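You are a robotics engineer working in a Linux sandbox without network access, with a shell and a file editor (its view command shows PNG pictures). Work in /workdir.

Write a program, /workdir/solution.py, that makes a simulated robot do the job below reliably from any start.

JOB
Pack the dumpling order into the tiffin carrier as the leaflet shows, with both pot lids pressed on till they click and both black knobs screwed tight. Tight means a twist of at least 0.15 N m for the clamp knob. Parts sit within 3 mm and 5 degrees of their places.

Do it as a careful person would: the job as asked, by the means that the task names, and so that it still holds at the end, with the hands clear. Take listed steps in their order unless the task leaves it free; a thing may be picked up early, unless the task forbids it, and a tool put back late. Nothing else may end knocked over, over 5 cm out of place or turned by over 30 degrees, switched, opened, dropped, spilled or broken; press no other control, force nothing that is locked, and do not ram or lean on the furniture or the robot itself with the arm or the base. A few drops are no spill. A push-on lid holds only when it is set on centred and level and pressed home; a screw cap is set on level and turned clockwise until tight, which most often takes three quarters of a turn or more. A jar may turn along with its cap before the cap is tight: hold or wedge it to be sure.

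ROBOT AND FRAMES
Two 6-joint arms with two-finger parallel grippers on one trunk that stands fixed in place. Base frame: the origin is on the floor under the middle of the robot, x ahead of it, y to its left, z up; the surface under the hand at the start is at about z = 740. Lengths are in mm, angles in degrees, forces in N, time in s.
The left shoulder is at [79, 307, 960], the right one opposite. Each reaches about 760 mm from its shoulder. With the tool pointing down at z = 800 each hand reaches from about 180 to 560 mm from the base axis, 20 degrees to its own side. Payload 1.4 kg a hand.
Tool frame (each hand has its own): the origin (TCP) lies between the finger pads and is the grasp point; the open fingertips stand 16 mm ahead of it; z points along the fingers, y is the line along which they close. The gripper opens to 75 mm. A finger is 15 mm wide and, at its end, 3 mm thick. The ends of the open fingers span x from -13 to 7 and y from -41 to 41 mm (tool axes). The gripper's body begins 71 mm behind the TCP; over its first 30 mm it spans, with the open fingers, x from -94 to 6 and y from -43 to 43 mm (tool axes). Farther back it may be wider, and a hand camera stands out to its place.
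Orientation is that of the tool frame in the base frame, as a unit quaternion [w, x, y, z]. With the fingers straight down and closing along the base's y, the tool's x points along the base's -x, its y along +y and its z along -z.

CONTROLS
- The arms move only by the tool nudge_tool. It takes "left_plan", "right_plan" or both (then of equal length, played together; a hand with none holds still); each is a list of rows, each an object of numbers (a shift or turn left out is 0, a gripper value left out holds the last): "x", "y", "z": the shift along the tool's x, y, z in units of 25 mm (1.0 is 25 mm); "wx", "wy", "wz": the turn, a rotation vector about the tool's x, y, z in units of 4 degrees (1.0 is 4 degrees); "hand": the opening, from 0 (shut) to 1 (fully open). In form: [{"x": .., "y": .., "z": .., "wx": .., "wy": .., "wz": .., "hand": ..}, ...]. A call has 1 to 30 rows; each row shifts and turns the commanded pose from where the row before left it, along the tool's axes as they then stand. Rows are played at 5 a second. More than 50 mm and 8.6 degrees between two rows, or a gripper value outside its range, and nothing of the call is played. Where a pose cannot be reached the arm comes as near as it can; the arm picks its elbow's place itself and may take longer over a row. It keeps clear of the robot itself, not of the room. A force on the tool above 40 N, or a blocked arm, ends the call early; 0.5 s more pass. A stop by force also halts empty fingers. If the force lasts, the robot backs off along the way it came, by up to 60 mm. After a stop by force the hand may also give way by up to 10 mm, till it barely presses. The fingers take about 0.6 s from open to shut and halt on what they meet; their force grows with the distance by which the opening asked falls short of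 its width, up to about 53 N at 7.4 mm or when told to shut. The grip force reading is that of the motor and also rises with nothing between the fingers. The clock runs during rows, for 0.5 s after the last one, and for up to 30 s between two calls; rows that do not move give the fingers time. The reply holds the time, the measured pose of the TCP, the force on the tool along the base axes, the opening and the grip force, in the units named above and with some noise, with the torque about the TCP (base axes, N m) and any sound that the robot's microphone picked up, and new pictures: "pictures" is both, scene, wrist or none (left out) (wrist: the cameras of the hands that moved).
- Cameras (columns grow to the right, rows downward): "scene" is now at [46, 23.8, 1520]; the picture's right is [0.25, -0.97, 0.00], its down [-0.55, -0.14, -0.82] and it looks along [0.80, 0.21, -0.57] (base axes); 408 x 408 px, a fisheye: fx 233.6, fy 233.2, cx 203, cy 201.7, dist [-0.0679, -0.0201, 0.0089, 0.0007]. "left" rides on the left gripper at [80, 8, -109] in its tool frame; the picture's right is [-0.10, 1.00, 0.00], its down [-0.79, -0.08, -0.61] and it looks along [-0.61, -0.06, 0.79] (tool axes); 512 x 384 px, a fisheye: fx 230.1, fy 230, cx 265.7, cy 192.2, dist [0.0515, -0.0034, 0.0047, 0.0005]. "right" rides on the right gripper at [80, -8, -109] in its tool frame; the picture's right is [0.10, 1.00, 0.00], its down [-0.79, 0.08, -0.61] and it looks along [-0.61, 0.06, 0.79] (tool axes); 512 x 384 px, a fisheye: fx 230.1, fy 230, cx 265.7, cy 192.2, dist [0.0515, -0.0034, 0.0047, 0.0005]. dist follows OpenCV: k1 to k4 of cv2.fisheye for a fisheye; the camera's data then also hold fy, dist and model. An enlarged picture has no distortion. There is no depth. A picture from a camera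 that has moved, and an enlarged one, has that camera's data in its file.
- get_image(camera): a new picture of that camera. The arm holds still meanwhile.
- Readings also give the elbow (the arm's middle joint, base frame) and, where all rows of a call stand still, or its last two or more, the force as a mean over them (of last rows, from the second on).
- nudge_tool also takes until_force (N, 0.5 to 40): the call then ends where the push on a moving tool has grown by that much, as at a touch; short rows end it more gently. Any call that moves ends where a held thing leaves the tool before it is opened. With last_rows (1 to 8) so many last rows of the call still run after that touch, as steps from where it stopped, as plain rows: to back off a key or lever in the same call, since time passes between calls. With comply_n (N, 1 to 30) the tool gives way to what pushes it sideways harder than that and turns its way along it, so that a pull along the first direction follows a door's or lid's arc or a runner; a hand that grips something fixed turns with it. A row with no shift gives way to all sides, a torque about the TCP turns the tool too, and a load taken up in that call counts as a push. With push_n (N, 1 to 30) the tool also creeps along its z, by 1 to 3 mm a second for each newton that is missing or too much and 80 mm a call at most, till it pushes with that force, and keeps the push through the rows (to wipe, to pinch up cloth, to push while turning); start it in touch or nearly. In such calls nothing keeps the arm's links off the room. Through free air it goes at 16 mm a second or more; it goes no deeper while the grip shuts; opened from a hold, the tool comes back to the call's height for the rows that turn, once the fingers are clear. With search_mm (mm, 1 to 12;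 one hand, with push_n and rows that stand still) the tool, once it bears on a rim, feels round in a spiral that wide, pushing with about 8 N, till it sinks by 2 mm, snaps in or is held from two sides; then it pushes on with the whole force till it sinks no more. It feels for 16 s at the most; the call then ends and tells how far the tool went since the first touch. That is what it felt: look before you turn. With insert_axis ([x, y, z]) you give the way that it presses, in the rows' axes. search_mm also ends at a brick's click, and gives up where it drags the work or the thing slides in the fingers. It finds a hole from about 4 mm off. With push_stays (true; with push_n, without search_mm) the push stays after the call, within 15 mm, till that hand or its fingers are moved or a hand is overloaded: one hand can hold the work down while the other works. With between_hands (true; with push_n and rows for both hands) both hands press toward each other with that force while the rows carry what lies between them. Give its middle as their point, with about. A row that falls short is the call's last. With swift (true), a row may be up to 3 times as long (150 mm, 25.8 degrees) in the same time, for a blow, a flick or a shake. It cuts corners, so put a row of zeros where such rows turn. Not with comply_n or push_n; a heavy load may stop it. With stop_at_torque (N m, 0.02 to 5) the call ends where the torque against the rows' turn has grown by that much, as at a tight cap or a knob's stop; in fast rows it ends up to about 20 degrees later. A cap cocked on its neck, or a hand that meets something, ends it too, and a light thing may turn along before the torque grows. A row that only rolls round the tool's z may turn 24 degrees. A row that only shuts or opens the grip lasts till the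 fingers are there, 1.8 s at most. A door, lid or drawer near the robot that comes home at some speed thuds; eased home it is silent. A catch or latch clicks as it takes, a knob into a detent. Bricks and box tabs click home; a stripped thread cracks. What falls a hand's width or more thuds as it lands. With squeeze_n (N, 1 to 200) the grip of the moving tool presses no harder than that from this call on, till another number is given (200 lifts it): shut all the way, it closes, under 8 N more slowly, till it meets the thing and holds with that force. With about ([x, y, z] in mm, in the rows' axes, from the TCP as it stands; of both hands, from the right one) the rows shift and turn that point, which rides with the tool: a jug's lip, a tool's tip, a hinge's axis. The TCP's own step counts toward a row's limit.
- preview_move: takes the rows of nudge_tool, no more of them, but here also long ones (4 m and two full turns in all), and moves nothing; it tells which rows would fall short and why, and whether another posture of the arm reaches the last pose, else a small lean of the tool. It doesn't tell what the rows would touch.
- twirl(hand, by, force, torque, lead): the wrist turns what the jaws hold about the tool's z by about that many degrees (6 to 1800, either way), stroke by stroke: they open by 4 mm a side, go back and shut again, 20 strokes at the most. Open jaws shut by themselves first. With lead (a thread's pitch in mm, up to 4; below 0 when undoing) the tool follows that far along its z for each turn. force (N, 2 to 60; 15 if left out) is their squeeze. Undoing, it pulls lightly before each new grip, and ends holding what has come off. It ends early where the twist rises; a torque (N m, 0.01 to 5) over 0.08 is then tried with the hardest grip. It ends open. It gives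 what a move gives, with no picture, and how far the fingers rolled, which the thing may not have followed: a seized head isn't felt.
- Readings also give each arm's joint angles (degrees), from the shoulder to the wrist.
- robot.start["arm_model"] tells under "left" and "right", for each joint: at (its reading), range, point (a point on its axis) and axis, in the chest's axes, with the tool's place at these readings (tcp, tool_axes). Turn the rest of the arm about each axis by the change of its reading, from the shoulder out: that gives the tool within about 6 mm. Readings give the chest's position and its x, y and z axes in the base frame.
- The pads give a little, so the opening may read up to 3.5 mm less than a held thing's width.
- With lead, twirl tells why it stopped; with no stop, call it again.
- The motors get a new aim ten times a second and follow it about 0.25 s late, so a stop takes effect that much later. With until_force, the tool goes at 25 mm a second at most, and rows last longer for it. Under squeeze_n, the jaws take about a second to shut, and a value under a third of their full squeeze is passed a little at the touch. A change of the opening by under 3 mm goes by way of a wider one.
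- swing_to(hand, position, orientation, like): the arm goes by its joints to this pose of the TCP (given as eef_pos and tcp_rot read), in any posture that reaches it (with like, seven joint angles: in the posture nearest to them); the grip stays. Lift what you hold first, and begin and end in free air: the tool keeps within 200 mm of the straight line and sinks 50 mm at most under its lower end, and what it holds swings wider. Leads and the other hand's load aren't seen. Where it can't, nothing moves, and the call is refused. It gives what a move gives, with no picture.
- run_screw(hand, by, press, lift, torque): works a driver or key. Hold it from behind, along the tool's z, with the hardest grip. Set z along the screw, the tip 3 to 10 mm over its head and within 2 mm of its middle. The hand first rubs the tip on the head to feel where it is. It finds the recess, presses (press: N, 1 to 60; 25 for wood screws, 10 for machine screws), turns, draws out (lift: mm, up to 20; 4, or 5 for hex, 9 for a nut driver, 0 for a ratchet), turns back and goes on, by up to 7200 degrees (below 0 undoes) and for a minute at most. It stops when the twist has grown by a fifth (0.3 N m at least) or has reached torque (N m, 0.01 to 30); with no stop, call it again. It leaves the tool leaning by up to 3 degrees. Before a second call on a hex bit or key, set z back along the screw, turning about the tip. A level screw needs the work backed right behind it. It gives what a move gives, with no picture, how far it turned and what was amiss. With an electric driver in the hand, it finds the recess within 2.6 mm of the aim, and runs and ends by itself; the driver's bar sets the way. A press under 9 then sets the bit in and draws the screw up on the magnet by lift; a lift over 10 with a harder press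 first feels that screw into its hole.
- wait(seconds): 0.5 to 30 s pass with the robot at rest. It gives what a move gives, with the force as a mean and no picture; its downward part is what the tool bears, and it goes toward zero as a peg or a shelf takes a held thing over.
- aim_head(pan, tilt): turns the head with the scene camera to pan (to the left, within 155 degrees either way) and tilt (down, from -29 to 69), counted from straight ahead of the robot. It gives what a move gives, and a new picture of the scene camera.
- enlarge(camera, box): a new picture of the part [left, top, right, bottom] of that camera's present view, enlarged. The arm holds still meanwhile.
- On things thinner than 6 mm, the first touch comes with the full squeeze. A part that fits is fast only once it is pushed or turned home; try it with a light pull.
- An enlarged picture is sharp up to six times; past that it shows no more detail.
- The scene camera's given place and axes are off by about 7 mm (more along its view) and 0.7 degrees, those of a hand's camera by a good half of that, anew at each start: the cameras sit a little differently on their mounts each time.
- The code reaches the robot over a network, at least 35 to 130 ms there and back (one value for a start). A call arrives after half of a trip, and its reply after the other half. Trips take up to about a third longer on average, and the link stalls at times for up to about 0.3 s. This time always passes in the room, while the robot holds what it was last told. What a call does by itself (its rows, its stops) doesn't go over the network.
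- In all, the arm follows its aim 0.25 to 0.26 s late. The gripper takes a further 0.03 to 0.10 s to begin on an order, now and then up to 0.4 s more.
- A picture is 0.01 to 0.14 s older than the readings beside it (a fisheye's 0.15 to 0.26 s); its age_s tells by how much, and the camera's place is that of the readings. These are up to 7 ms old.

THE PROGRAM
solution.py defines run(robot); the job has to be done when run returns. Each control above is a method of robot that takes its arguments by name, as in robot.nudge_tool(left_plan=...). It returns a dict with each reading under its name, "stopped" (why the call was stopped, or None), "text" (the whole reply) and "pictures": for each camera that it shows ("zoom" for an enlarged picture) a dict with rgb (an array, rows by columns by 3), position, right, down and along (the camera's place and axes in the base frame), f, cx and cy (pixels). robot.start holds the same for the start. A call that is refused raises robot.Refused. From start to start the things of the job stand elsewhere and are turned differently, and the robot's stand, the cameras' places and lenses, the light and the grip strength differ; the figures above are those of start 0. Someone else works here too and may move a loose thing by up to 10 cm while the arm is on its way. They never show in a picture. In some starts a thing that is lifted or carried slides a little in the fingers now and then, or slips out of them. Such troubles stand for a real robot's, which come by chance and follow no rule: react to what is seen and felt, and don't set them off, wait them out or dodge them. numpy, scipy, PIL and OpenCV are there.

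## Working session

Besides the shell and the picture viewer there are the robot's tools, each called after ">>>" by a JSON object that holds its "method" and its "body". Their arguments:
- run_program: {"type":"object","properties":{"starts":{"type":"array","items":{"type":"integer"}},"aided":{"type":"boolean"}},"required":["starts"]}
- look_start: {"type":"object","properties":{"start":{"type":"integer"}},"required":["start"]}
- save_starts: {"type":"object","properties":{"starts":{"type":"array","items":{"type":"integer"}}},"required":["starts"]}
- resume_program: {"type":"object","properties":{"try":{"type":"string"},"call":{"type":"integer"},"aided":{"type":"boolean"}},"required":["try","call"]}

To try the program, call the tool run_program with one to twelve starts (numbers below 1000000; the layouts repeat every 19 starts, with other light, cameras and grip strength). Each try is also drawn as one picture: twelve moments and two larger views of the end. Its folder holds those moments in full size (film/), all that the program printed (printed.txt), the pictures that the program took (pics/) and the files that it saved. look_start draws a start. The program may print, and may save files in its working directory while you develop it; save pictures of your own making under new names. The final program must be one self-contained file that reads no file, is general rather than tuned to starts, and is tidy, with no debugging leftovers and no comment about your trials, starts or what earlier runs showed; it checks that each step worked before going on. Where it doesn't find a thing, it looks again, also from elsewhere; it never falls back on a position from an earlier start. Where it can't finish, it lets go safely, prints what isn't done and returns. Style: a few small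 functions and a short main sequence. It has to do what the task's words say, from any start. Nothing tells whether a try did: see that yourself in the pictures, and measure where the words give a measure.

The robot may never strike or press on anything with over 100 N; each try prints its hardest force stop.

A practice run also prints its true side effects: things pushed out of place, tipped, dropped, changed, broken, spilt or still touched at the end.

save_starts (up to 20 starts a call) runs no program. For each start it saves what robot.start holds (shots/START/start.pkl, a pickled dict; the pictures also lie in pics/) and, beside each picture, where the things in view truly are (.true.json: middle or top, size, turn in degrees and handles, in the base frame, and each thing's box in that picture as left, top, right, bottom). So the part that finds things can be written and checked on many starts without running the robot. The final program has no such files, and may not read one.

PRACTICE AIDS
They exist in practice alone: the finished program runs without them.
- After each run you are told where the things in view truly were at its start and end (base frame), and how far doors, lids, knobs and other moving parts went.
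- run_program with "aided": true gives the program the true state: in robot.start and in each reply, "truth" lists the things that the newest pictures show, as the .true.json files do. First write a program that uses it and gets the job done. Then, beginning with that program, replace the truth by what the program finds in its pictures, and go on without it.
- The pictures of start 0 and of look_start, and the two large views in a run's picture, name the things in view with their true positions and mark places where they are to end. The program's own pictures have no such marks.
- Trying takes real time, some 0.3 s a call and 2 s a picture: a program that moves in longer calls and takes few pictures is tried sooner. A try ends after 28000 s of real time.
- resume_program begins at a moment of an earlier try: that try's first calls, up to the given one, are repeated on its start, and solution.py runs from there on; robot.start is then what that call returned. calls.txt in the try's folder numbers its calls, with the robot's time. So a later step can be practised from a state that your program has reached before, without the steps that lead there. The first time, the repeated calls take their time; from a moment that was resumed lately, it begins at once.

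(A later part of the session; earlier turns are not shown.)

```bash
cd /workdir && cat src/c_vision.py src/d_survey.py
```

```text
# ---------------------------------------------------------------- matching shapes with pictures

SWELL = 0.3     # how much bigger or smaller than its shape a thing may look, all round


def camera_pose(picture):
    return pose(picture["position"], Rotation.from_matrix(
        np.c_[picture["right"], picture["down"], picture["along"]]).as_matrix())


def has_hue(hsv, look):
    """0 to 1: how well colours agree with a hue of HUES."""
    centre, width, saturation = HUES[look]
    return np.clip(1.5 - abs(wrap(hsv[..., 0] - centre)) / width, 0, 1) * np.clip(
        (hsv[..., 1] / saturation - .7) / .6, 0, 1)


class View:
    """A picture, white-balanced and scaled to its grey, and the camera that took it."""

    def __init__(self, picture, camera):
        self.camera, self.dist = camera, picture.get("dist")
        self.f = np.array([picture["f"], picture.get("fy", picture["f"])])
        self.centre = np.array([picture["cx"], picture["cy"]])
        rgb = cv2.GaussianBlur(picture["rgb"].astype(np.float32), (0, 0), .7)
        some = rgb[::4, ::4].reshape(-1, 3)
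        greys = some[(np.ptp(some, axis=1) < .2 * some.max(1)) & (some.max(1) > 70)]
        self.grey = np.float32(np.median(greys, 0) if len(greys) > 200 else 120)
        self.rgb = rgb / self.grey
        self.size = np.array(rgb.shape[1::-1])

    def pixels(self, points):
        x, y, z = np.moveaxis(apply(inv(self.camera.T), points), -1, 0)
        scale = 1 / np.maximum(z, 1e-3)
        if self.dist is not None:
            r = np.hypot(x, y) + 1e-9
            t = np.arctan2(r, z)
            scale = t * np.polyval([*self.dist[::-1], 1], t * t) / r
        return np.stack([x * scale, y * scale], -1) * self.f + self.centre

    def shows(self, points, border=4):
        uv = self.pixels(points)
        ahead = unit(apply(inv(self.camera.T), points))[..., 2] > .5
        return ahead & (uv > border).all(-1) & (uv < self.size - border).all(-1)

    def colours(self, uv):
        uv = uv.astype(np.float32)
        return cv2.remap(self.rgb, uv[..., 0], uv[..., 1], cv2.INTER_LINEAR, borderMode=cv2.BORDER_REPLICATE)

    def edges(self, thing, others):
        """The thing's visible edge samples: points and outward normals (in its own frame), and looks."""
        e, eye = thing.shape.edges, apply(inv(thing.T), self.camera.at)
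        sight = unit(eye - e[:, :3])
        facing1, facing2 = (sight * e[:, 6:9]).sum(1), (sight * e[:, 9:12]).sum(1)
        keep = np.where(e[:, 13] > 0, facing1 > .15, facing1 * facing2 < 0)
        e, sight = e[keep], sight[keep]
        normals = unit(np.cross(e[:, 3:6], sight))
        normals *= np.sign((normals * (e[:, 9:12] + e[:, 6:9] * (1 - e[:, 13:14]))).sum(1))[:, None]
        points = e[:, :3] + e[:, 12:13] * normals
        world = apply(thing.T, points)
        keep = self.shows(world)
        for other in others:
            if keep.any() and other.may_hide(thing, self.camera.at):
                keep[keep] = ~other.hides(world[keep], self.camera.at, -1.2 if other is thing else other.margin)
        return points[keep], normals[keep], e[keep, 14].astype(int)

    def match(self, points, normals, looks, reach):
        """Seeks each edge within reach (mm) along its normal: its offset in mm, its clarity, and px per mm."""
        uv = self.pixels(points)
        along = np.cross(normals, unit(points - self.camera.at))
        tangent, step = unit(self.pixels(points + along) - uv), self.pixels(points + normals) - uv
        across = tangent[:, ::-1] * (1, -1)
        scale = (step * across).sum(1)
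        across, scale = across * np.sign(scale)[:, None], abs(scale)
        reach = np.clip(reach * scale, 1.5, 60)
        half = int(reach.max()) + 4
        offsets = np.arange(-half, half + 1.0)
        line = uv[:, None] + offsets[None, :, None] * across[:, None]
        rgb = sum(self.colours(line + k * tangent[:, None]) for k in (-1.2, 0, 1.2)) / 3
        fall = (rgb[:, 1:-3] - rgb[:, 3:-1]) / (.25 + 1.25 * rgb[:, 2:-2].max(-1, keepdims=True))
        score, hsv = norm(fall, axis=-1) / 1.73, cv2.cvtColor(rgb, cv2.COLOR_RGB2HSV)
        for index in np.unique(looks):
            rows, look = looks == index, LOOKS[index]
            if look in HUES:
                hue = has_hue(hsv[rows], look)
                score[rows] *= 2 * np.clip(hue[:, :-4] - hue[:, 4:], 0, .5)
            elif look != "any":
                brighter = hsv[rows, 1:-3, 2] > hsv[rows, 3:-1, 2]
                score[rows] *= brighter == (look == "light")
        offsets = offsets[2:-2]
        peaks = (score[:, 1:-1] >= score[:, :-2]) & (score[:, 1:-1] > score[:, 2:])
        near = np.exp(-(offsets[1:-1] / reach[:, None]) ** 2) * (abs(offsets[1:-1]) <= reach[:, None])
        rated = np.sqrt(np.minimum(score[:, 1:-1], .25)) * peaks * near
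        rows, best = np.arange(len(uv)), rated.argmax(1) + 1
        a, b, c = score[rows, best - 1], score[rows, best], score[rows, best + 1]
        offset = offsets[best] + np.clip((a - c) / np.minimum(2 * (a - 2 * b + c), -1e-9), -.5, .5)
        return offset / scale, np.clip(b / .03 - .7, 0, 1) * (rated.max(1) > 0), scale


def compare(edges, nodes, reach):
    """A row for each edge sample: its offset, clarity and noise, and how each node's motion would move it."""
    rows = {}
    for view, thing, points, normals, looks in edges:
        points, normals = apply(thing.T, points), normals @ thing.T[:3, :3].T
        offset, clarity, scale = view.match(points, normals, looks, reach)
        slopes = np.zeros((len(points), len(nodes), 6))
        for k, node in enumerate(nodes):
            if sign := thing.rides_on(node) - view.camera.rides_on(node):
                axes = sign * node.T[:3, :3]
                slopes[:, k] = np.c_[normals @ axes, np.radians(np.cross(points - node.at, normals)) @ axes]
        rows.setdefault(thing, []).append(
            np.c_[offset, clarity, np.hypot(.35 / scale, .2), slopes.reshape(len(points), -1)])
    return {thing: np.vstack(parts) for thing, parts in rows.items()}


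def fit(views, things, others, free, reach=6.0):
    """Moves the free things, hands and cameras till the things' edges agree with the views.

    free maps each to how far it may be off along and about its own x, y and z. others may hide edges.
    Returns for each thing the share of its visible edges that were found, and their number.
    """
    nodes = list(free)
    prior = np.concatenate([1 / np.maximum(free[node], 1e-3) ** 2 for node in nodes] or [[]])
    moved, drift = np.zeros(len(prior)), np.inf
    for _ in range(14):
        if drift > 2:
            edges = [(view, thing, *view.edges(thing, others)) for view in views for thing in things
                     if view.shows(apply(thing.T, thing.shape.corners[::7]), -30).any()]
            edges, drift = [entry for entry in edges if len(entry[2]) > 2], 0
        rows = compare(edges, nodes, reach)
        if not rows or not nodes:
            break
        table = np.vstack(list(rows.values()))
        offset, clarity, noise = table[:, :3].T
        J = np.c_[table[:, 3:], block_diag(*(np.ones((len(r), 1)) for r in rows.values()))]
        stiffness = np.diag(np.r_[prior, [SWELL ** -2] * len(rows)])
        pull, step = np.r_[prior * moved, [0] * len(rows)], np.zeros(J.shape[1])
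        for spread in reach * np.array([.7, .5, .35, .25, .2]):
            weight = .2 * clarity / noise ** 2 / (1 + ((offset - J @ step) / np.hypot(noise, spread)) ** 2) ** 2
            step = np.linalg.solve(J.T * weight @ J + stiffness, J.T @ (weight * offset) - pull)
        step = step[:len(prior)]
        for node, (shift, turn) in zip(nodes, step.reshape(-1, 2, 3)):
            node.local = node.local @ pose(shift, rot(turn))
        travel = np.percentile(abs(table[:, 3:] @ step), 95)
        moved, drift = moved + step, drift + travel
        if travel < .15 * reach:
            if reach <= 1.2:
                break
            reach = max(reach * .45, 1.2)
    found = {thing: (r[:, 1] * (abs(r[:, 0]) < 2 * r[:, 2] + .2)) for thing, r in rows.items()}
    return {thing: (found[thing].mean(), len(found[thing])) if thing in found else (0, 0) for thing in things}


def agreement(shares):
    """The share of all edges that were found; each thing counts by the root of its number of edges."""
    share, seen = np.array(list(shares.values()) or [(0, 0)]).T
    return share @ np.sqrt(seen) / max(np.sqrt(seen).sum(), 1)


# ---------------------------------------------------------------- finding things on the table

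# For each kind: how many there are; the look, length and width of the patch it makes, and the heights that this spans.
KIT = {"blue tin": (1, "blue", 166, 80, (0, 34)), "yellow tin": (1, "yellow", 166, 80, (0, 34)),
       "red tin": (1, "red", 166, 80, (0, 34)), "cover": (1, "cream", 166, 80, (3, 3)),
       "parcel": (6, "leaf", 67, 27, (3, 13)), "pot": (2, "sauce", 33, 33, (21, 21)),
       "dish": (1, "dish", 33, 33, (5, 20)), "lid": (2, "green", 45, 45, (1, 9)),
       "handle": (1, "wood", 68, 17, (35, 35)), "frame": (1, "plain", 200, 70, (4, 4)),
       "knob": (2, "dark", 25, 25, (4, 13))}
CELL, CORNER, CELLS = 2.0, np.array([220.0, -640.0]), (370, 710)     # the grid of the top view


def level(shift, turn):
    """The freedom (see fit) of a thing that lies flat."""
    return np.array([shift, shift, 0, 0, 0, turn])


def patch(length, width, yaw, smear, size):
    """A template: a rounded rectangle, turned by yaw and drawn out along x as a height is in the top view."""
    rim = outline(length, width, width / 2 if length == width else width / 4, 0) @ rot(0, 0, yaw).T
    cells = np.vstack([rim + (s * smear / 2, 0, 0) for s in (-1, 1)])[:, 1::-1] / CELL + size // 2
    return cv2.fillConvexPoly(np.zeros((size, size), np.float32), cv2.convexHull(cells.round().astype(np.int32)), 1)


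def strongest_line(image):
    """The nearly level line across the image where it rises most, as its row at each column."""
    rise = np.clip(ndimage.gaussian_filter1d(image, 1.5, axis=0, order=1), 0, .03)
    columns = np.arange(image.shape[1])
    lines = np.arange(20, len(image) - 20)[:, None, None] + np.outer(np.linspace(-.05, .05, 21), columns - columns.mean())
    totals = rise[lines.round().astype(int), columns].sum(-1)
    return lines[np.unravel_index(totals.argmax(), totals.shape)]


def mosaic(views, points):
    """The colours at the points, each from the view that has it farthest inside, all at one exposure."""
    rgb, depth = np.zeros(points.shape, np.float32), np.zeros(points.shape[:2])
    for view in views:
        uv = view.pixels(points)
        colours, inside = view.colours(uv) * view.grey, np.minimum(uv, view.size - uv).min(-1) * view.shows(points, 0)
        both = (inside > 2) & (depth > 2)
        if both.sum() > 200:
            colours *= np.median((rgb[both] + 1) / (colours[both] + 1), 0)
        rgb[inside > depth], depth = colours[inside > depth], np.maximum(inside, depth)
    return rgb, depth > 0


def lighting(value, bare):
    """The smooth brightness of the bare table."""
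    u, v = np.indices(CELLS) / 400
    terms = np.dstack([u ** i * v ** j for i in range(3) for j in range(5 - i)])
    A, b = terms[bare][::9], np.log(value[bare][::9] + .01)
    smooth = np.median(b)
    for spread in (.25, .15, .1, .06, .05, .05):
        weight = 1 / (1 + ((b - smooth) / spread) ** 2) ** 2
        factors = np.linalg.solve(A.T * weight @ A + np.eye(A.shape[1]) * .003, A.T @ (weight * b))
        smooth = A @ factors
    return np.exp(np.clip(terms @ factors, -.6, .6))


def cells_of(points):
    """The grid's cells under the points, as an index."""
    cells = np.clip(((points[..., :2] - CORNER) / CELL).round().astype(int), 0, np.subtract(CELLS, 1))
    return cells[..., 0], cells[..., 1]


def distance_from(things, eye=np.array([0, 0, 1e7])):
    """For each cell, how far it is from those that the things hide from the eye."""
    mask = np.zeros(CELLS, np.uint8)
    mask[0, 0] = 1
    for thing in things:
        for points, *_ in thing.shape.blocks:
            rays = apply(thing.T, points) - eye
            cells = np.c_[cells_of(eye + rays * (TABLE - eye[2]) / rays[:, 2:])[::-1]]
            cv2.fillConvexPoly(mask, cv2.convexHull(cells.astype(np.int32)), 1)
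    return CELL * cv2.distanceTransform(1 - mask, cv2.DIST_L2, 5)


class TopView:
    """One camera's views laid out on the table's plane, in units of the table's own grey."""

    def __init__(self, views, bounds=None):
        self.views, self.eye = views, views[0].camera.at
        self.xy = np.moveaxis(np.indices(CELLS), 0, -1) * CELL + CORNER
        rgb, seen = mosaic(views, np.dstack([self.xy, np.full(CELLS, TABLE)]))
        middle = seen & (self.xy[..., 0] > 450) & (self.xy[..., 0] < 720) & (abs(self.xy[..., 1]) < 450)
        self.hsv = cv2.cvtColor(rgb / np.median(rgb[middle if middle.sum() > 999 else seen], 0), cv2.COLOR_RGB2HSV)
        self.bounds = front, wall = bounds or (
            CORNER[0] + CELL * strongest_line(-self.hsv[:150, 150:450, 1]).max() + 10,
            CORNER[1] + CELL * (500 + strongest_line(self.hsv[120:280, 500:, 2].T).min()))
        self.table = (self.xy[..., 0] > front - 5) & (self.xy[..., 1] < wall + 5) & seen
        self.hsv[..., 2] /= lighting(self.hsv[..., 2], self.table & (self.evidence("plain") > .9)
                                     & (self.hsv[..., 1] < .1) & (self.xy[..., 0] < front + 480))

    def evidence(self, look):
        _, saturation, value = np.moveaxis(self.hsv, -1, 0)
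        if look == "dish":
            return np.maximum(self.evidence("navy"), self.evidence("red") * .7)
        if look == "dark":
            return np.clip((.75 - value) / .15, 0, 1) * (saturation < .25)
        if look == "cream":
            return has_hue(self.hsv, look) * (value > .85) * (saturation < .3)
        if look == "plain":
            return np.clip((.12 - ndimage.morphological_gradient(ndimage.gaussian_filter(value, .7), 3)) / .06, 0, 1)
        return has_hue(self.hsv, look)

    def candidates(self, kind, z, taken):
        """Poses, best first, at which a thing of this kind may stand at height z."""
        count, look, length, width, (low, high) = KIT[kind]
        scale = (self.eye[2] - TABLE) / (self.eye[2] - z - (low + high) / 2)
        evidence = np.float32(self.evidence(look) * (self.table & ~taken))
        yaws, size = np.arange(0, 180 if length > width else 1, 5), int((length * scale + 80) / CELL) | 1
        scores, around = [], np.maximum(evidence, self.hsv[..., 2] > 1.4)
        for yaw in yaws:
            inner, outer = (patch(length * scale + rim, width * scale + rim, yaw, .8 * (high - low), size)
                            for rim in (0, 16))
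            scores.append(cv2.filter2D(evidence, -1, inner / inner.sum())
                          - .6 * cv2.filter2D(around, -1, (outer - inner) / (outer - inner).sum()))
        best, yaw = np.max(scores, 0), yaws[np.argmax(scores, 0)]
        for _ in range(count + 5):
            cell = np.unravel_index(best.argmax(), CELLS)
            if best[cell] < .2:
                return
            yield flat(*(self.eye[:2] + (self.xy[cell] - self.eye[:2]) / scale), z, yaw[cell])
            best[norm(self.xy - self.xy[cell], axis=-1) < .45 * (width + length / 2)] = 0

    def find(self, kind, count, known, z=TABLE, among=False):
        """Up to count more things of this kind, beside (or among) the known ones, each checked against its edges."""
        rated, taken = [], [thing for thing in known if thing.kind == kind and thing.at[2] > z - 9 or not among]
        for T in self.candidates(kind, z, distance_from(taken, self.eye) == 0) if count else ():
            thing = Thing(kind, T)
            freedom = level(10, 10 * bool(thing.shape.period))
            share, seen = fit(self.views, [thing], known + [thing], {thing: freedom}, 10)[thing]
            for _ in range(2 * (.2 < share < .7)):
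                share, seen = fit(self.views, [thing], known + [thing], {thing: freedom}, 14)[thing]
            if share > .45 and seen > 12 and all(norm(thing.at - t.at) > 20 for _, t in rated):
                rated.append((share, thing))
            if sum(share > .7 for share, _ in rated) >= count:
                break
        return [thing for _, thing in sorted(rated, key=lambda pair: -pair[0])[:count]]

    def strangers(self, known):
        """The height of the wall and of whatever else is on the table, each as high as its patch allows."""
        odd = (abs(self.hsv[..., 2] - .95) > .33) | (self.hsv[..., 1] > .3) | (self.evidence("cream") > .9)
        odd = ndimage.binary_opening(odd & self.table & (distance_from(known, self.eye) > 10), np.ones((3, 3)))
        labels, _ = ndimage.label(ndimage.binary_fill_holes(ndimage.binary_closing(odd, np.ones((9, 9)))))
        heights = np.where(self.xy[..., 1] > self.bounds[1], 1700, TABLE)
        for k, (rows, _) in enumerate(ndimage.find_objects(labels)):
            if (labels == k + 1).sum() > 100:
                heights[labels == k + 1] = TABLE + min(1.3 * CELL * (rows.stop - rows.start), 400)
        return heights
```

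```bash
cd /workdir && cat src/e_arm.py src/f_world.py
```

```text
# ---------------------------------------------------------------- an arm

SIDES = {"left": 1, "right": -1}
# Base, shoulder, elbow, wrist pitch, wrist yaw and roll: each joint's place on the link before it, and its axis.
JOINTS = [((60, 0, 960), 2), ((20, 0, 0), 1), ((0, 0, 264), 1), ((245, 0, 60), 1), ((74, 0, 0), 2), ((0, 0, 0), 0)]
LIMITS = np.array([(-100, 100), (-85, 115), (26, 170), (-86, 86), (-84, 84), (-114, 114)])
SLACK = np.array([.15, .45, .35, .25, .28, .18])    # degrees by which a joint trails its aim
UPPER_ARM, FOREARM, FOREARM_BEND = 264.0, np.hypot(245, 60), np.degrees(np.arctan2(60, 245))
WRIST_TO_TOOL = pose((166.3, 0, -44), rot(0, 90, 0))
# How far the readings may err: each joint, the pose of the arm's foot and that of the tool.
DOUBT = np.diag(np.r_[.5, 1, .5, 4, 1.5, 2, 9, 9, 9, .7, .7, .7, 2, 2, 2, .4, .4, .4] ** 2)
TWIST, LEAD = 0.2, 1.0      # a knob's torque (N m) and thread pitch


class Setback(Exception):
    """Something is not as expected: look again and start the step afresh."""


def links(side, q):
    """The poses of the forearm, the wrist and the tool at the joint angles (any number of them)."""
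    poses = [flat(0, 300 * SIDES[side], 0)]
    for (place, axis), angle in zip(JOINTS, np.moveaxis(q - (0, 0, 90, 0, 0, 0), -1, 0)):
        poses.append(poses[-1] @ pose(place, rot(np.multiply.outer(angle, np.eye(3)[axis]))))
    return poses[3], poses[4], poses[6] @ WRIST_TO_TOOL


def inverse(side, T):
    """The joint angles for tool poses (any number of them); the elbow is straight where they are too far."""
    W = T @ inv(WRIST_TO_TOOL)
    x, y, z = np.moveaxis(W[..., :3, 3] - (60, 300 * SIDES[side], 960), -1, 0)
    base = np.arctan2(y, x)
    c, s = np.cos(base)[..., None], np.sin(base)[..., None]
    ahead, aside = c * W[..., 0, :3] + s * W[..., 1, :3], c * W[..., 1, :3] - s * W[..., 0, :3]
    pitch = np.arctan2(-W[..., 2, 0], ahead[..., 0])
    r, z = np.hypot(x, y) - 20 - 74 * np.cos(pitch), z + 74 * np.sin(pitch)
    bend = np.arccos(np.clip((r * r + z * z - UPPER_ARM ** 2 - FOREARM ** 2) / (2 * UPPER_ARM * FOREARM), -1, 1))
    shoulder = np.arctan2(r, z) - np.arctan2(FOREARM * np.sin(bend), UPPER_ARM + FOREARM * np.cos(bend))
    elbow = bend + np.radians(FOREARM_BEND)
    return np.degrees(np.stack([base, shoulder, elbow, pitch - shoulder - elbow + np.pi / 2,
                                np.arcsin(np.clip(aside[..., 0], -1, 1)), np.arctan2(-aside[..., 2], aside[..., 1])], -1))


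def within_limits(q, spare=0.0):
    """The nearest joint angles inside the limits; a hand that is too far is drawn in at the same height and pitch."""
    q = q + np.maximum(LIMITS[2, 0] - spare - q[..., 2:3], 0) * (0, -.5, 1, -.5, 0, 0)
    return np.clip(q, LIMITS[:, 0] - spare, LIMITS[:, 1] + spare)


def between(A, B, step=30.0, turn=6.0):
    """Poses from A (left out) to B in a straight line."""
    d = gap(A, B)
    count = int(max(norm(d[:3]) / step, norm(d[3:]) / turn)) + 1
    return [shifted(A, d[:3] * k / count, d[3:] * k / count) for k in range(1, count + 1)]


def sweep(start, end, step):
    """Joint angles from start (left out) to end, all joints at once."""
    return np.linspace(start, end, int((abs(end - start) * (1, 1, .8, .7, .7, .5)).max() / step) + 2)[1:]


class Arm:
    """Moves a hand to true poses. How the readings err is learnt from the hand's camera."""

    def __init__(self, robot, side):
        self.robot, self.side = robot, side
        self.errors, self.doubt = np.zeros(18), DOUBT
        self.rest = (np.zeros(6), np.zeros(3))      # what the last look left unexplained, and where
        self.parts = [Thing(kind, np.eye(4)) for kind in ("forearm", "wrist", "hand")]
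        for part, shape in zip(self.parts, (FOREARM_SHAPE, WRIST_SHAPE, None)):
            part.shape, part.margin = shape, 1.5
        self.hand, self.clicked = self.parts[2], False
        self.held = self.origin = None              # what it holds, and where that lay
        self.pads = Thing("pads", np.eye(4))        # carries the held thing, and shifts as that slides
        self.take(robot.start)
        self.command, self.target = self.read, self.q
        self.sense, self.bias = np.ones(6), np.zeros(6)     # each joint's last direction, and its sag
        self.camera = Thing("camera", inv(self.read) @ camera_pose(robot.start["pictures"][side]))
        self.camera.parent = self.pads.parent = self.hand
        self.whole = View(robot.start["pictures"][side], self.camera)
        usual = pose((450, 250 * SIDES[side], 800), DOWN)
        self.learn(inverse(side, usual), usual, (5, 5, 5, 99, 99, 99))

    def take(self, reply):
        w, x, y, z = reply[self.side + "_tcp_rot"]
        self.read = pose(reply[self.side + "_eef_pos"], Rotation.from_quat([x, y, z, w]).as_matrix())
        self.q, self.width = inverse(self.side, self.read), reply[self.side + "_gripper_width"]
        self.reply, self.hand.shape = reply, hand_shape(round(self.width))
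        self.clicked |= "snap" in str(reply.get("heard"))
        for part, T in zip(self.parts, (*self.model(self.q)[:2], self.true(self.q))):
            part.T = T

    def model(self, q, errors=None):
        """Where the forearm, the wrist and the tool are at these readings of the joints."""
        e = self.errors if errors is None else errors
        forearm, wrist, tool = (pose(e[6:9], rot(e[9:12])) @ T for T in links(self.side, q + e[:6]))
        return forearm, wrist, tool @ pose(e[12:15], rot(e[15:]))

    def joints(self, T):
        """The readings of the joints that the model gives for tool poses."""
        e = self.errors
        return inverse(self.side, inv(pose(e[6:9], rot(e[9:12]))) @ T @ inv(pose(e[12:15], rot(e[15:])))) - e[:6]

    def room(self, T):
        """How many degrees the joints stay inside their limits at tool poses; below 0 is out of reach."""
        q = self.joints(T)
        q[..., 2] += min(self.errors[2], 0)
        return np.minimum(q - LIMITS[:, 0], LIMITS[:, 1] - q).min(-1)

    def leftover(self, T):
        return self.rest[0] * np.exp(-(norm(T[:3, 3] - self.rest[1]) / 150) ** 2)

    def true(self, q):
        T = self.model(q)[2]
        return shifted(T, *np.split(self.leftover(T), 2))

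    def aim(self, T):
        return self.joints(shifted(T, *np.split(-self.leftover(T), 2)))

    def slopes(self, q):
        T = self.model(q)[2]
        return np.array([gap(T, self.model(q, self.errors + d)[2]) for d in np.eye(18) * .01]).T / .01

    def uncertainty(self):
        """How far the hand may be off (see fit); less where it has just looked."""
        J = np.kron(np.eye(2), self.hand.T[:3, :3].T) @ self.slopes(self.q)
        play = min(1 + norm(self.hand.at - self.rest[1]) / 100, 2.5)
        return np.hypot(np.sqrt(np.diag(J @ self.doubt @ J.T)), play * np.repeat([1, .25], 3))

    def learn(self, q, T, noise=(1.5, 1.5, 1.5, .35, .35, .35)):
        """Takes in that at the readings q the hand is truly at T."""
        J, before = self.slopes(q), self.errors
        gain = self.doubt @ J.T @ inv(J @ self.doubt @ J.T + np.diag(np.square(noise)))
        for _ in range(3):
            self.errors = before + gain @ (gap(self.model(q)[2], T) + J @ (self.errors - before))
        self.doubt = self.doubt - gain @ J @ self.doubt + 1e-4 * DOUBT
        self.rest = (gap(self.model(q)[2], T), T[:3, 3].copy())

    def commands(self, path):
        """The poses to command for joint angles, each joint led by as much as its friction holds it back."""
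        aims, far = [], self.target
        for q in path:
            self.sense = np.where((q - far) * self.sense < -.1, -self.sense, self.sense)
            far = np.where((q - far) * self.sense > 0, q, far)
            aims.append(q + self.sense * SLACK + self.bias)
        self.target = path[-1]
        return links(self.side, within_limits(np.array(aims), 1.5))[2]

    def follow(self, path, **options):
        return play({self: path}, **options)

    def move(self, goal, step=20.0, **options):
        """Goes to the goal in a straight line."""
        return self.follow([self.aim(T) for T in between(self.true(self.target), goal, step, step / 4)], **options)

    def trim(self, share=.85):
        """Makes up for how far the arm is off its aim."""
        bias = self.bias + share * (self.target - self.q)
        self.bias = bias / max(abs(bias).max() / 4, 1)

    def miss(self, goal, spots=((0, 0, 0),)):
        """How far the spots (tool frame) are from where the goal has them; height counts less."""
        return norm((apply(goal, spots) - apply(self.hand.T, spots)) * (1, 1, .55), axis=1).max()

    def arrive(self, goal, tolerance, spots=((0, 0, 0),), tries=4):
        """Comes down to the goal again and again, always the same way, till it is met."""
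        wanted = self.aim(goal)
        back = self.aim(shifted(goal, 5 * UP)) - wanted
        back += np.where(abs(back) > .15, np.sign(back), -self.sense) * .25
        for k in range(tries):
            self.follow([*sweep(self.target, wanted + back, 2), *(wanted + back * share for share in (1, .5, 0))])
            if self.miss(goal, spots) < tolerance or k == tries - 1:
                return
            self.trim(.5 if k else .85)

    def reset(self):
        """Sets the commanded pose anew, as after a stop it is only roughly known."""
        x, y, z, w = Rotation.from_matrix(self.command[:3, :3]).as_quat().tolist()
        self.take(self.robot.swing_to(hand=self.side, position=self.command[:3, 3].tolist(), orientation=[w, x, y, z]))
        self.bias = np.zeros(6)

    def grip(self, opening, force=200):
        self.take(self.robot.nudge_tool(**{self.side + "_plan": [{"hand": opening / 75}, {}]}, squeeze_n=force))
        return self.width

    def twirl(self, angle):
        """Screws down the knob between the fingers. Returns how far it rolled, and whether the knob came tight."""
        reply = self.robot.twirl(hand=self.side, by=angle, force=15, torque=TWIST, lead=LEAD)
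        self.take(reply)
        self.command = self.commands([self.q])[0]
        return reply.get("fingers rolled", 0), "torque" in str(reply["stopped"])

    def snap(self, around=None, size=60):
        """A view of the hand's camera: all of it, or enlarged to size (mm) round a point."""
        if around is None:
            return View(self.robot.get_image(camera=self.side)["pictures"][self.side], self.camera)
        return enlarged(self.robot, self.side, self.whole, around, size)


def play(paths, opening=None, **options):
    """Takes each arm through its joint angles and lets it come to rest. Returns why it stopped early, if it did."""
    commands = {arm: arm.commands(path) for arm, path in paths.items()}
    stages = [{arm: arm.command for arm in paths}]
    for goals in zip(*commands.values()):
        lines = [between(stages[-1][arm], goal, 48, 8.4) for arm, goal in zip(paths, goals)]
        stages += [{arm: line[min(k, len(line) - 1)] for arm, line in zip(paths, lines)}
                   for k in range(max(map(len, lines)))]
    stages += stages[-1:] * 2
    for first in range(0, len(stages) - 1, 30):
        poses = {arm: [stage[arm] for stage in stages[first:first + 31]] for arm in paths}
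        plans = {arm.side + "_plan": [row(A, B, opening) for A, B in zip(line, line[1:])] for arm, line in poses.items()}
        reply = next(iter(paths)).robot.nudge_tool(**plans, **options)
        for arm, line in poses.items():
            arm.take(reply)
            arm.command = line[-1]
            if reply["stopped"]:
                arm.target, arm.command = arm.q, arm.read
        if reply["stopped"]:
            return reply["stopped"]


def row(A, B, opening):
    step = inv(A) @ B
    values = dict(zip(("x", "y", "z", "wx", "wy", "wz"), np.r_[step[:3, 3] / 25, rotvec(step) / 4].round(5).tolist()))
    return values if opening is None else {**values, "hand": opening / 75}


def enlarged(robot, name, whole, around, size):
    middle, half = whole.pixels(around), whole.f[0] * size / 2 / norm(around - whole.camera.at)
    half = min(max(half, whole.size[0] / 12), whole.size[1] / 2 - 1)
    middle = np.clip(middle, half, whole.size - half)
    area = [int(v) for v in (*(middle - half), *(middle + half))]
    return View(robot.enlarge(camera=name, box=area)["pictures"]["zoom"], whole.camera)


# ---------------------------------------------------------------- what is where

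PARKED = np.array([0, -25, 85, 45, 0, 0.0])     # joint angles: raised, and out of the scene camera's sight
SCENE_PLAY = np.array([1.5, 1.5, 1.5, .15, .15, .15])
STACK = ("frame", "blue tin", "yellow tin", "red tin", "cover")


def slide(thing, across=.25, down=1.5):
    """The freedom (see fit) of a held thing. How far away a small one is can't be seen, so one way must be known."""
    most = max(across, down)
    return np.array([most, .5, most, .3, most, .5] if thing.shape.big else [across, .35, down, .3, .7 * most, .5])


class World:
    """The things of the job as last seen, and the ways to look at them."""

    def __init__(self, robot):
        self.robot, self.things, self.bounds, self.busy = robot, [], None, None
        self.packed = {}        # the thing that each finished step has put in place
        self.arms = [Arm(robot, side) for side in SIDES]
        picture = robot.aim_head(pan=0, tilt=55)["pictures"]["scene"]
        self.head = Thing("camera", camera_pose(picture))
        self.whole = View(picture, self.head)

    def of_kind(self, kind):
        return [thing for thing in self.things if thing.kind == kind]

    def loose(self, kind):
        return [thing for thing in self.of_kind(kind) if thing not in self.packed.values()]

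    def hiders(self):
        return self.things + [part for arm in self.arms for part in arm.parts]

    def missing(self):
        return {kind: KIT[kind][0] - len(self.of_kind(kind)) for kind in KIT if len(self.of_kind(kind)) < KIT[kind][0]}

    def stack(self):
        """The frame and the tins and cover on it, from the bottom up."""
        return sorted((thing for thing in self.things if thing.kind in STACK
                       and (thing.kind == "frame" or thing.parent in self.things)), key=lambda thing: thing.at[2])

    def forget(self, thing):
        self.things = [other for other in self.things if not other.rides_on(thing)]

    def survey(self):
        """Checks the known things and seeks the others with the scene camera; the arms must be parked."""
        places = [(x, y, TABLE + 10) for x in (430, 690) for y in (20, -210, -440, 250, 480)]
        views = [enlarged(self.robot, "scene", self.whole, np.array(p), 320) for p in places]
        top, known = TopView(views, self.bounds), {thing: level(2, 1) for thing in self.things if not thing.parent}
        self.review(top, fit(views, self.things, self.hiders(), {self.head: SCENE_PLAY, **known}, 5))
        self.seek(top)
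        if not self.bounds:
            for _ in range(2):
                fit(views, self.things, self.things,
                    {self.head: np.array([1, 1, 9, .7, .7, .1]), **{thing: level(20, 3) for thing in self.things}}, 3)
            top = TopView(views)
            self.bounds, heights = top.bounds, top.strangers(self.things)
            self.ground = ndimage.maximum_filter(heights, 25)
            self.leeway = CELL * ndimage.distance_transform_edt(heights == TABLE) - 6

    def review(self, top, shares):
        """Forgets the loose things that are no longer where they were, and follows the carrier if it was moved."""
        stack = self.stack()
        for thing, (share, seen) in shares.items():
            if not thing.parent and thing not in stack[:len(stack) > 1] and share < .4 and seen > 8:
                self.forget(thing)
        if len(stack) > 1 and shares[stack[-1]][0] < .35:
            others = [thing for thing in self.things if not thing.rides_on(stack[0])]
            for found in top.find(stack[-1].kind, 1, others, stack[-1].at[2]):
                turn = yaw_of(stack[0].T) + wrap(yaw_of(found.T) - yaw_of(stack[0].T), 180)
                stack[0].T = flat(*found.at[:2], TABLE, turn)

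    def seek(self, top):
        """Seeks what is missing on the bare table, then in tins and on the carrier."""
        for kind, count in self.missing().items():
            self.things += top.find(kind, count, self.things)
        floors = [thing.at[2] + TIN_FLOOR for thing in self.stack()[1:]]
        for z in [TABLE + TIN_FLOOR] + floors[-1:] if self.bounds else ():
            for kind, count in self.missing().items():
                self.things += top.find(kind, count, self.things, z, among=True)

    def look(self, arm, free={}, close=(), reach=6.0):
        """Corrects the poses of the hand, of what it holds and of the free things. Returns how well each is seen.

        close: points and sizes for enlarged views, with which the scene camera looks too.
        """
        views = [arm.snap()] + [arm.snap(*spot) for spot in close]
        free = {arm.hand: arm.uncertainty(), **({arm.pads: slide(arm.held)} if arm.held else {}), **free}
        if close:
            views += [enlarged(self.robot, "scene", self.whole, np.mean([p for p, _ in close], 0), 280)]
            free[self.head] = SCENE_PLAY
        shown = [thing for thing in self.things if views[0].shows(apply(thing.T, thing.shape.corners[::5])).any()]
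        loose = {thing: level(1, .5 * bool(thing.shape.period)) for thing in shown if not thing.parent}
        fit(views, shown, self.hiders(), free, reach)
        shares = fit(views, shown, self.hiders(), {**loose, **free}, 2)
        arm.learn(arm.q, arm.hand.T)
        self.views = views
        for thing in loose:
            if shares[thing][0] < .2 and shares[thing][1] > 25 and norm(thing.at - arm.camera.at) < 320:
                self.follow_up(thing, views[0])
        return collections.defaultdict(lambda: (0, 0), shares)

    def follow_up(self, thing, view):
        """Seeks a thing that isn't seen at its place round about it, in this view and with the scene camera."""
        others = [other for other in self.hiders() if other is not thing]
        for view in (view, enlarged(self.robot, "scene", self.whole, thing.at, 380)):
            for found in TopView([view], self.bounds).find(thing.kind, 1, others):
                if norm(found.at - thing.at) < 130:
                    thing.T = found.T
                    return

    def find_fingertips(self, arm):
        """Corrects where the camera sits on the hand."""
        tips = Thing("fingertips", arm.hand.T)
        tips.shape = fingertips_shape(arm.width)
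        views = [arm.snap(), arm.snap(arm.hand.at, 120)]
        return [fit(views, [tips], [], {arm.camera: np.array([4, 4, 4, 0, 0, 0])}, reach) for reach in (9, 3)][-1][tips]

    def find_bearings(self, arm):
        """Turns the hand's pose till the coloured things fall where its camera sees them."""
        view, start = arm.snap(), arm.hand.T
        hsv = cv2.cvtColor(view.rgb, cv2.COLOR_RGB2HSV)
        turns = np.array(list(itertools.product(range(-8, 9, 2), range(-12, 13, 2), range(-6, 7, 2))))
        backs = np.array([start @ inv(shifted(start, 0, turn)) for turn in turns])
        scores = -.002 * (turns ** 2).sum(1)
        for thing in self.things:
            _, look, length, width, heights = KIT[thing.kind]
            if look in ("red", "blue", "yellow", "leaf", "green"):
                seen = cv2.GaussianBlur(np.float32(has_hue(hsv, look)), (0, 0), 2)
                for rim, weight in ((-8, 1), (24, -.5)):
                    points = apply(thing.T, outline(length + rim, width + rim, 8, np.mean(heights), steps=3))
                    points = points @ backs[:, :3, :3].transpose(0, 2, 1) + backs[:, None, :3, 3]
                    u, v = np.moveaxis(np.clip(view.pixels(points), 0, view.size - 1).astype(int), -1, 0)
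                    scores += weight * (seen[v, u] * view.shows(points)).mean(1)
        arm.hand.T = shifted(start, 0, turns[scores.argmax()])
        for reach in (16, 6):
            shares = fit([view], self.things, self.hiders(), {arm.hand: np.array([8, 8, 8, 3, 3, 3])}, reach)
        arm.learn(arm.q, arm.hand.T)
        return agreement(shares)
```

```bash
cd /workdir && cat src/g_plan.py
```

```text
# ---------------------------------------------------------------- grasps, and ways to carry things

# pick: the tool on the thing as it lies; hold: the same once the closing fingers have drawn it in line.
Grasp = collections.namedtuple("Grasp", "pick hold opening cost")
Way = collections.namedtuple("Way", "arm grasp goal cost")
NEAR, WIDE = 2.0, 10.0      # clearance where the hand has looked, and on its way
# For things gripped from above: their width, and how high the fingertips stay above their foot.
TOP_GRIPS = {"parcel": (28, 7.5), "pot": (38, 9), "dish": (35, 9), "lid": (45, 2), "knob": (26, 3.5), "cover": (23, 4.5)}


def attitude(yaw=0, pitch=0, lean=0):
    """Tool axes: pitched about the line along which the fingers close, and that line leaning."""
    return rot(0, 0, yaw) @ rot(lean, 0, 0) @ rot(0, -pitch, 0) @ DOWN


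def from_above(kind, x, R):
    width, floor = TOP_GRIPS[kind]
    tips = box((-7, 7), (-width / 2 - 3, width / 2 + 3), [5]) @ R.T
    return backed(pose((x, 0, floor - tips[:, 2].min()), R), 11)


def tin_grasps():
    """One long wall between the fingers; a leaning hand reaches farther, and tips the empty tin up as it shuts."""
    for side, flip, x, pitch, lean in itertools.product(
            (0, 180), (0, 180), (0, -20, 20, -32, 32, -55, 55), (0, -10, 10, -20, 20, -32, 32, 45), (0, 10, 20, 30, 38, 44)):
        rim, depth = flat(0, 0, 0, side) @ pose((x, -41, TIN_HEIGHT)), min(25, 28 * np.cos(np.radians(lean)))
        hold, slant = backed(pose(R=attitude(flip, pitch)), 16 - depth), depth * np.tan(np.radians(lean))
        yield Grasp(rim @ pose(R=rot(lean, 0, 0)) @ pose((0, -slant / 2, 0)) @ hold, rim @ hold, max(18, slant + 10),
                    abs(x) / 40 + abs(pitch) / 25 + (lean / 25) ** 2)


def handle_grasps():
    for yaw, x, pitch, lean in itertools.product((0, 180), (0, -15, 15), (0, -15, 15, -30, 30), range(-72, 73, 8)):
        hold = backed(pose((x, 0, 34.7), attitude(yaw, pitch, lean)), 4)
        yield Grasp(hold, hold, 28, abs(x) / 20 + abs(pitch) / 25 + (lean / 45) ** 2)


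def long_grasps(kind, offsets):
    """Across a parcel or the cover's ridge; fingers that come askew turn it as they shut."""
    manners = [(askew, 0, 11) for askew in (0, -20, 20, -35, 35, -45, 45)] + [(0, lean, 5) for lean in (0, -7, 7)]
    for yaw, x, pitch, (askew, lean, spare) in itertools.product(
            (0, 180), offsets, (0, -10, 10, -20, 20, -30, 30, 38, 45), manners):
        hold, a = from_above(kind, x, attitude(yaw, pitch)), np.radians(abs(askew))
        pick = flat(x, 0, 0, askew) @ flat(-x, 0, 0) @ from_above(kind, x, attitude(yaw, pitch, lean))
        yield Grasp(pick, hold, (TOP_GRIPS[kind][0] + 18 * np.sin(a)) / np.cos(a) + spare,
                    abs(x) / 14 / (1 + 7 * (kind == "cover")) + (pitch / 25) ** 2 + abs(askew) / 15 + abs(lean) / 4 + (11 - spare) / 4)


def round_grasps(kind):
    for yaw, pitch in itertools.product(range(0, 360, 15), (0, -10, 10, -20, 20, 30, 38, 44, 49)):
        hold = from_above(kind, 0, attitude(yaw, pitch))
        yield Grasp(hold, hold, TOP_GRIPS[kind][0] + 12, abs(pitch) / 15)


@functools.lru_cache(None)
def grasps(kind):
    """All grasps of a kind of thing, as one Grasp of arrays."""
    family = (tin_grasps() if "tin" in kind else handle_grasps() if kind == "handle"
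              else long_grasps(kind, (0, -14, 14)) if kind == "parcel"
              else long_grasps(kind, (0, -25, 25, -55, 55)) if kind == "cover" else round_grasps(kind))
    return Grasp(*map(np.array, zip(*family)))


def clearance(world, arm, q, width, ignore, load=None):
    """For each set of joint angles, how far the arm and its load (points in the tool frame) keep from everything."""
    forearm, wrist, tool = arm.model(q)
    hand = np.vstack([hand_shape(round(width)).cloud(7), CAMERA_SHAPE.cloud(9)])
    parts = [(forearm, FOREARM_SHAPE.cloud(20), 12), (wrist, WRIST_SHAPE.cloud(20), 12),
             (tool, hand, .04 * norm(hand, axis=1) - .7)] + [(tool, load, 0)] * (load is not None)
    points = np.concatenate([apply(T, cloud) for T, cloud, _ in parts], 1)
    cells, z = cells_of(points), points[..., 2] + NEAR - 1
    gaps = np.maximum(z - world.ground[cells], np.minimum(z - TABLE, world.leeway[cells]))
    low = points[..., 2] < TABLE + ROD_TOP + 35
    some, least = points[low], gaps[low]
    for thing in world.things:
        corners = apply(thing.T, thing.shape.corners)
        near = ((some > corners.min(0) - 30) & (some < corners.max(0) + 30)).all(1)
        if thing is not ignore and near.any():
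            least[near] = np.minimum(least[near], thing.distance(some[near]))
    gaps[low] = least
    return (gaps - np.concatenate([np.broadcast_to(play, len(cloud)) for _, cloud, play in parts])).min(1)


def way_out(world, arm, T, width, ignore, load=None, least=-2.0):
    """How far the hand must draw back from T (straight up, with a load) to be in the open; None if it can't."""
    steps = np.arange(0, 200, 8.0)
    poses = backed(T, steps) if load is None else shifted(T, np.outer(steps, UP))
    q = arm.joints(poses)
    blocked = (arm.room(poses) < min(least, 0)) | (clearance(world, arm, q, width, ignore) < least)
    count = np.argmax(np.r_[blocked, True])
    if count > 4:
        free = clearance(world, arm, q[4:count], width, None if load is None else ignore, load) > WIDE + 1
        return steps[4 + free.argmax()] if free.any() else None


def load_of(thing, hold):
    return apply(inv(hold), thing.shape.cloud(9))


def strain(arm, T):
    """A cost for poses near the end of the arm's reach."""
    room = np.minimum(arm.room(T), arm.room(shifted(T, 32 * UP)))
    return np.where(room > 1, (np.maximum(16 - room, 0) / 9) ** 2, np.inf)


def find_way(world, thing, goals, upright=False, tries=250):
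    """The easiest arm, grasp and goal (of poses, each with a cost) for carrying the thing in one go."""
    family, start = grasps(thing.kind), thing.T
    poses, extra = map(np.array, zip(*goals))
    usable = ~(upright & (family.hold[:, 2, 2] > -.999))
    if thing.parent:
        usable &= abs(family.pick - family.hold).max((1, 2)) < 1e-6
    costs = np.full((len(world.arms), len(family.cost), len(goals)), np.inf)
    for table, arm in zip(costs, world.arms):
        first = family.cost + strain(arm, start @ family.pick) + .3 * (arm is not world.busy)
        rows = np.isfinite(first) & usable
        table[rows] = first[rows, None] + extra + strain(arm, poses @ family.hold[rows, None])
    checked = set()
    for _ in range(tries):
        a, g, k = np.unravel_index(costs.argmin(), costs.shape)
        if np.isinf(costs[a, g, k]):
            return None
        arm, grasp = world.arms[a], Grasp(*(column[g] for column in family))
        if (a, g) not in checked and not can_stop(world, arm, thing, start, grasp.pick, grasp):
            costs[a, g] = np.inf
        elif can_stop(world, arm, thing, poses[k], grasp.hold, grasp._replace(opening=release_width(thing))):
            return Way(arm, grasp, k, costs[a, g, k])
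        checked.add((a, g))
        costs[a, g, k] = np.inf


def release_width(thing):
    return TOP_GRIPS[thing.kind][0] + 5 if thing.kind in TOP_GRIPS else 24 if thing.kind == "handle" else 12


def can_stop(world, arm, thing, T, tool, grasp):
    """Whether the hand gets to and from the thing at T, both empty and with it."""
    with thing.supposed(T):
        return all(way_out(world, arm, T @ tool, grasp.opening, thing, load, NEAR)
                   for load in (None, load_of(thing, grasp.hold)))


def free_spots(world, thing, reserved=()):
    """Places on the table with room round them for the thing, those near it and within easy reach first."""
    others = [other for other in world.things if other is not thing]
    room = np.where(world.ground > TABLE, 0, distance_from(others + list(reserved)))
    room[:int((world.bounds[0] + 10 - CORNER[0]) / CELL)] = 0
    yaws = range(0, 180, 15 if thing.shape.big else 45) if thing.shape.period else [0]
    spots = np.array([flat(0, 0, TABLE, yaw) for yaw in yaws])
    spots = shifted(spots[:, None], box(np.arange(world.bounds[0] + 25, 720, 12), np.arange(-480, 520, 12), [0])).reshape(-1, 4, 4)
    space = room[cells_of(apply(spots, thing.shape.cloud(12)))].min(1)
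    x, y = spots[:, :2, 3].T
    costs = (norm(spots[:, :2, 3] - thing.at[:2], axis=1) / 150 + np.maximum(np.hypot(x - 60, abs(y) - 300) - 470, 0) / 20
             + np.maximum(32 - space, 0) / 8 + np.maximum(world.bounds[0] + 50 - x, 0) / 20)
    costs[space < 16] = np.inf
    while np.isfinite(costs.min()):
        best = spots[costs.argmin()]
        yield best
        costs[(norm(spots[:, :2, 3] - best[:2, 3], axis=1) < 30) & (spots[:, :2, 0] @ best[:2, 0] > .9)] = np.inf


def alike(thing, T):
    """The poses in which the thing looks as it does at T."""
    return [T @ flat(0, 0, 0, yaw) for yaw in range(0, 360, thing.shape.period or 15)]


def rake_strokes(thing):
    """Tool poses with the shut fingers hooked over the thing's far side, each with the way to pull and a cost.

    A short hook comes down on the far edge; a full one clears it.
    """
    cloud = thing.shape.cloud(4) @ thing.T[:3, :3].T
    for heading, aside in itertools.product(range(-50, 51, 10), range(-60, 61, 15)):
        axes = rot(0, 0, heading)
        ahead, across, up = (cloud @ axes).T
        askew = abs(wrap(heading - yaw_of(thing.T), 90)) * bool(thing.shape.period)
        for tilt, roll, short in itertools.product((40, 46, 52, 57), (-90, 90), (0, .8)):
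            if ((abs(across - aside) < 3) & (up > 8)).any():
                beyond = ahead + (1 - short) * (up - 2) * np.tan(np.radians(tilt + 8))
                tip = thing.at + axes @ (beyond[(abs(across - aside) < 9) & (up > 8)].max() + 4, aside, 4.5)
                yield (backed(pose(tip, attitude(heading, tilt) @ rot(0, 0, roll)), 16), -axes[:, 0],
                       3 * abs(aside) / thing.shape.size + askew / 20 + tilt / 20 + short)


def find_rake(world, thing):
    """The arm, its pose and its stroke for raking the thing nearer; None if there is none."""
    room = distance_from([other for other in world.things if other is not thing])
    cloud, options = apply(thing.T, thing.shape.cloud(12)), []
    for (tool, way, cost), length in itertools.product(rake_strokes(thing), (130, 100, 70)):
        swept = cloud + np.arange(20, length + 15, 10)[:, None, None] * way
        if room[cells_of(swept)].min() > 10:
            options.append((tool, length * way, cost - length / 40))
    if options:
        tools, strokes, costs = map(np.array, zip(*options))
        costs = np.array([costs + strain(arm, tools) + strain(arm, shifted(tools, strokes)) for arm in world.arms])
        for a, k in zip(*np.unravel_index(costs.argsort(None)[:min(200, np.isfinite(costs).sum())], costs.shape)):
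            arm, path = world.arms[a], shifted(tools[k], np.linspace(0, strokes[k], 8))
            if clearance(world, arm, arm.joints(path), 0, thing).min() > NEAR:
                return arm, tools[k], strokes[k]


def kept_level(arm, q):
    """Joint angles much like these, along which the hand tilts no more than from the first to the last."""
    T = arm.model(q)[2]
    ups = np.einsum("nij,nj->ni", T[:, :3, :3], unit(np.linspace(T[0, 2, :3], T[-1, 2, :3], len(q))))
    return within_limits(arm.joints(shifted(T, 0, np.degrees(np.cross(ups, UP)))), 1.5)


def route(world, arm, end, width):
    """Joint angles that take the arm and its load from where it is to end, round everything."""
    held, start = arm.held, arm.target
    in_hand = inv(arm.hand.T) @ held.T if held else None
    load = load_of(held, inv(in_hand)) if held else None
    ends = np.array([start, end])
    margin = min(WIDE, clearance(world, arm, ends, width, held, load).min() - 2)

    def vias(q):
        T = arm.model(q)[2]
        inward = unit(np.r_[np.array([60, 300 * SIDES[arm.side]]) - T[:2, 3], 0])
        shifts = [up * UP + pull * inward for up in (20, 0, 50, 90, 130, 170, 230) for pull in (0, 50, 110, 180)]
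        return within_limits(arm.joints(shifted(T, np.array(shifts))))

    def leg(i, j, step):
        q = sweep(stops[i], stops[j], step)
        return kept_level(arm, np.vstack([stops[i], q]))[1:] if held else q

    @functools.lru_cache(None)
    def is_free(i, j):
        q = leg(i, j, 1.2)
        if held:
            path, usual = arm.model(q)[2] @ in_hand, arm.model(ends)[2] @ in_hand
            if (tilt_of(path).max() > tilt_of(usual).max() + 15
                    or path[:, 0, 3].min() < min(world.bounds[0] + 10, usual[:, 0, 3].min() - 15)):
                return False
        gaps = clearance(world, arm, q, width, held, load)
        return gaps.min() > margin + 6 * (min(i, j) > 1)

    stops = np.vstack([ends, vias(start), vias(end)])
    places = np.c_[arm.model(stops)[2][:, :3, 3], stops]
    lengths, half = norm(places[:, None] - places, axis=-1), len(stops) // 2 + 1
    for i, j in sorted(itertools.product(range(2, half), range(half, len(stops))),
                       key=lambda ij: lengths[0, ij[0]] + lengths[ij] + lengths[ij[1], 1]):
        if is_free(0, i) and is_free(j, 1) and is_free(i, j):
            legs = [leg(a, b, 3 if held else 4.5) for a, b in ((0, i), (i, j), (j, 1))]
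            return np.vstack([np.vstack([q, q[-1]]) for q in legs])
    raise Setback("no free path for the %s hand" % arm.side)


# ---------------------------------------------------------------- where the carrier is packed

def plate_gap(path, thing):
    """How near the frame's plate comes to the thing on its way through these poses."""
    points = apply(inv(np.array(path)), apply(thing.T, thing.shape.cloud(12)))
    return norm(np.maximum(abs(points[..., :2]) - (75, 9.3), 0), axis=-1).min() - 31


def plan_station(world, frame):
    """A path for the frame to a place that both hands reach from above, and the things in its way."""
    options, start = [], frame.T
    yaw = yaw_of(start) + wrap(90 - yaw_of(start), 180)
    nearest = max(world.bounds[0] + 42, 370)
    for x, y, turn in itertools.product(np.arange(nearest, max(nearest, 430) + 1, 15), range(-30, 31, 15), (0, .5, .85)):
        end = flat(x, y, TABLE, yaw)
        via = flat(start[0, 3] + turn * (x - start[0, 3]), start[1, 3], TABLE, yaw) if turn else start
        path = between(start, via, 12, 2) + between(via, end, 12, 2)
        blockers = [thing for thing in world.things if thing is not frame and not thing.parent and (
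            plate_gap(path, thing) < min(14, plate_gap([start], thing) - 3)
            or plate_gap([end], thing) < (14 if thing.shape.big else 36))]
        cost = sum(6 if thing.shape.big else 1 for thing in blockers) + abs(y) / 30 + max(x - 400, 0) / 40 + turn / 5
        options.append((cost, path, blockers))
    return min(options, key=lambda option: option[0])[1:]


def rod_grasp(world, arm, frame, path):
    """How this hand holds the rod on its side all along the path, in the frame's axes."""
    poses, x = np.array([frame.T] + path[::3] + path[-1:]), ROD * SIDES[arm.side] * np.sign(frame.T[1, 0])
    options = []
    for heading, pitch in itertools.product(range(0, 61, 10), range(20, 76, 5)):
        hold = backed(pose((x, 0, 112), attitude(-np.sign(frame.T[1, 0]) * 90 - SIDES[arm.side] * heading, pitch)), 2)
        options.append((strain(arm, poses @ hold).max() + pitch / 40 + abs(heading - 25) / 40, hold))
    for cost, hold in sorted(options, key=lambda option: option[0]):
        if (np.isfinite(cost) and way_out(world, arm, frame.T @ hold, 30, frame, least=NEAR)
                and clearance(world, arm, arm.joints(poses @ hold), 30, frame).min() > WIDE):
            return hold
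    raise Setback("the %s hand can't reach its rod" % arm.side)


def seats(thing, x, z):
    """The poses, relative to its holder, in which the thing may be set down at x and z, each with a cost."""
    if thing.kind != "parcel":
        return [(T, 0) for T in alike(thing, flat(x, 0, z))]
    return [(T @ pose(R=rot(roll, pitch, 0)), (abs(roll) + abs(pitch)) / 8)
            for T in alike(thing, flat(x, 0, z, 90)) for roll in (0, -6, 6) for pitch in (0, -5, 5)]
```

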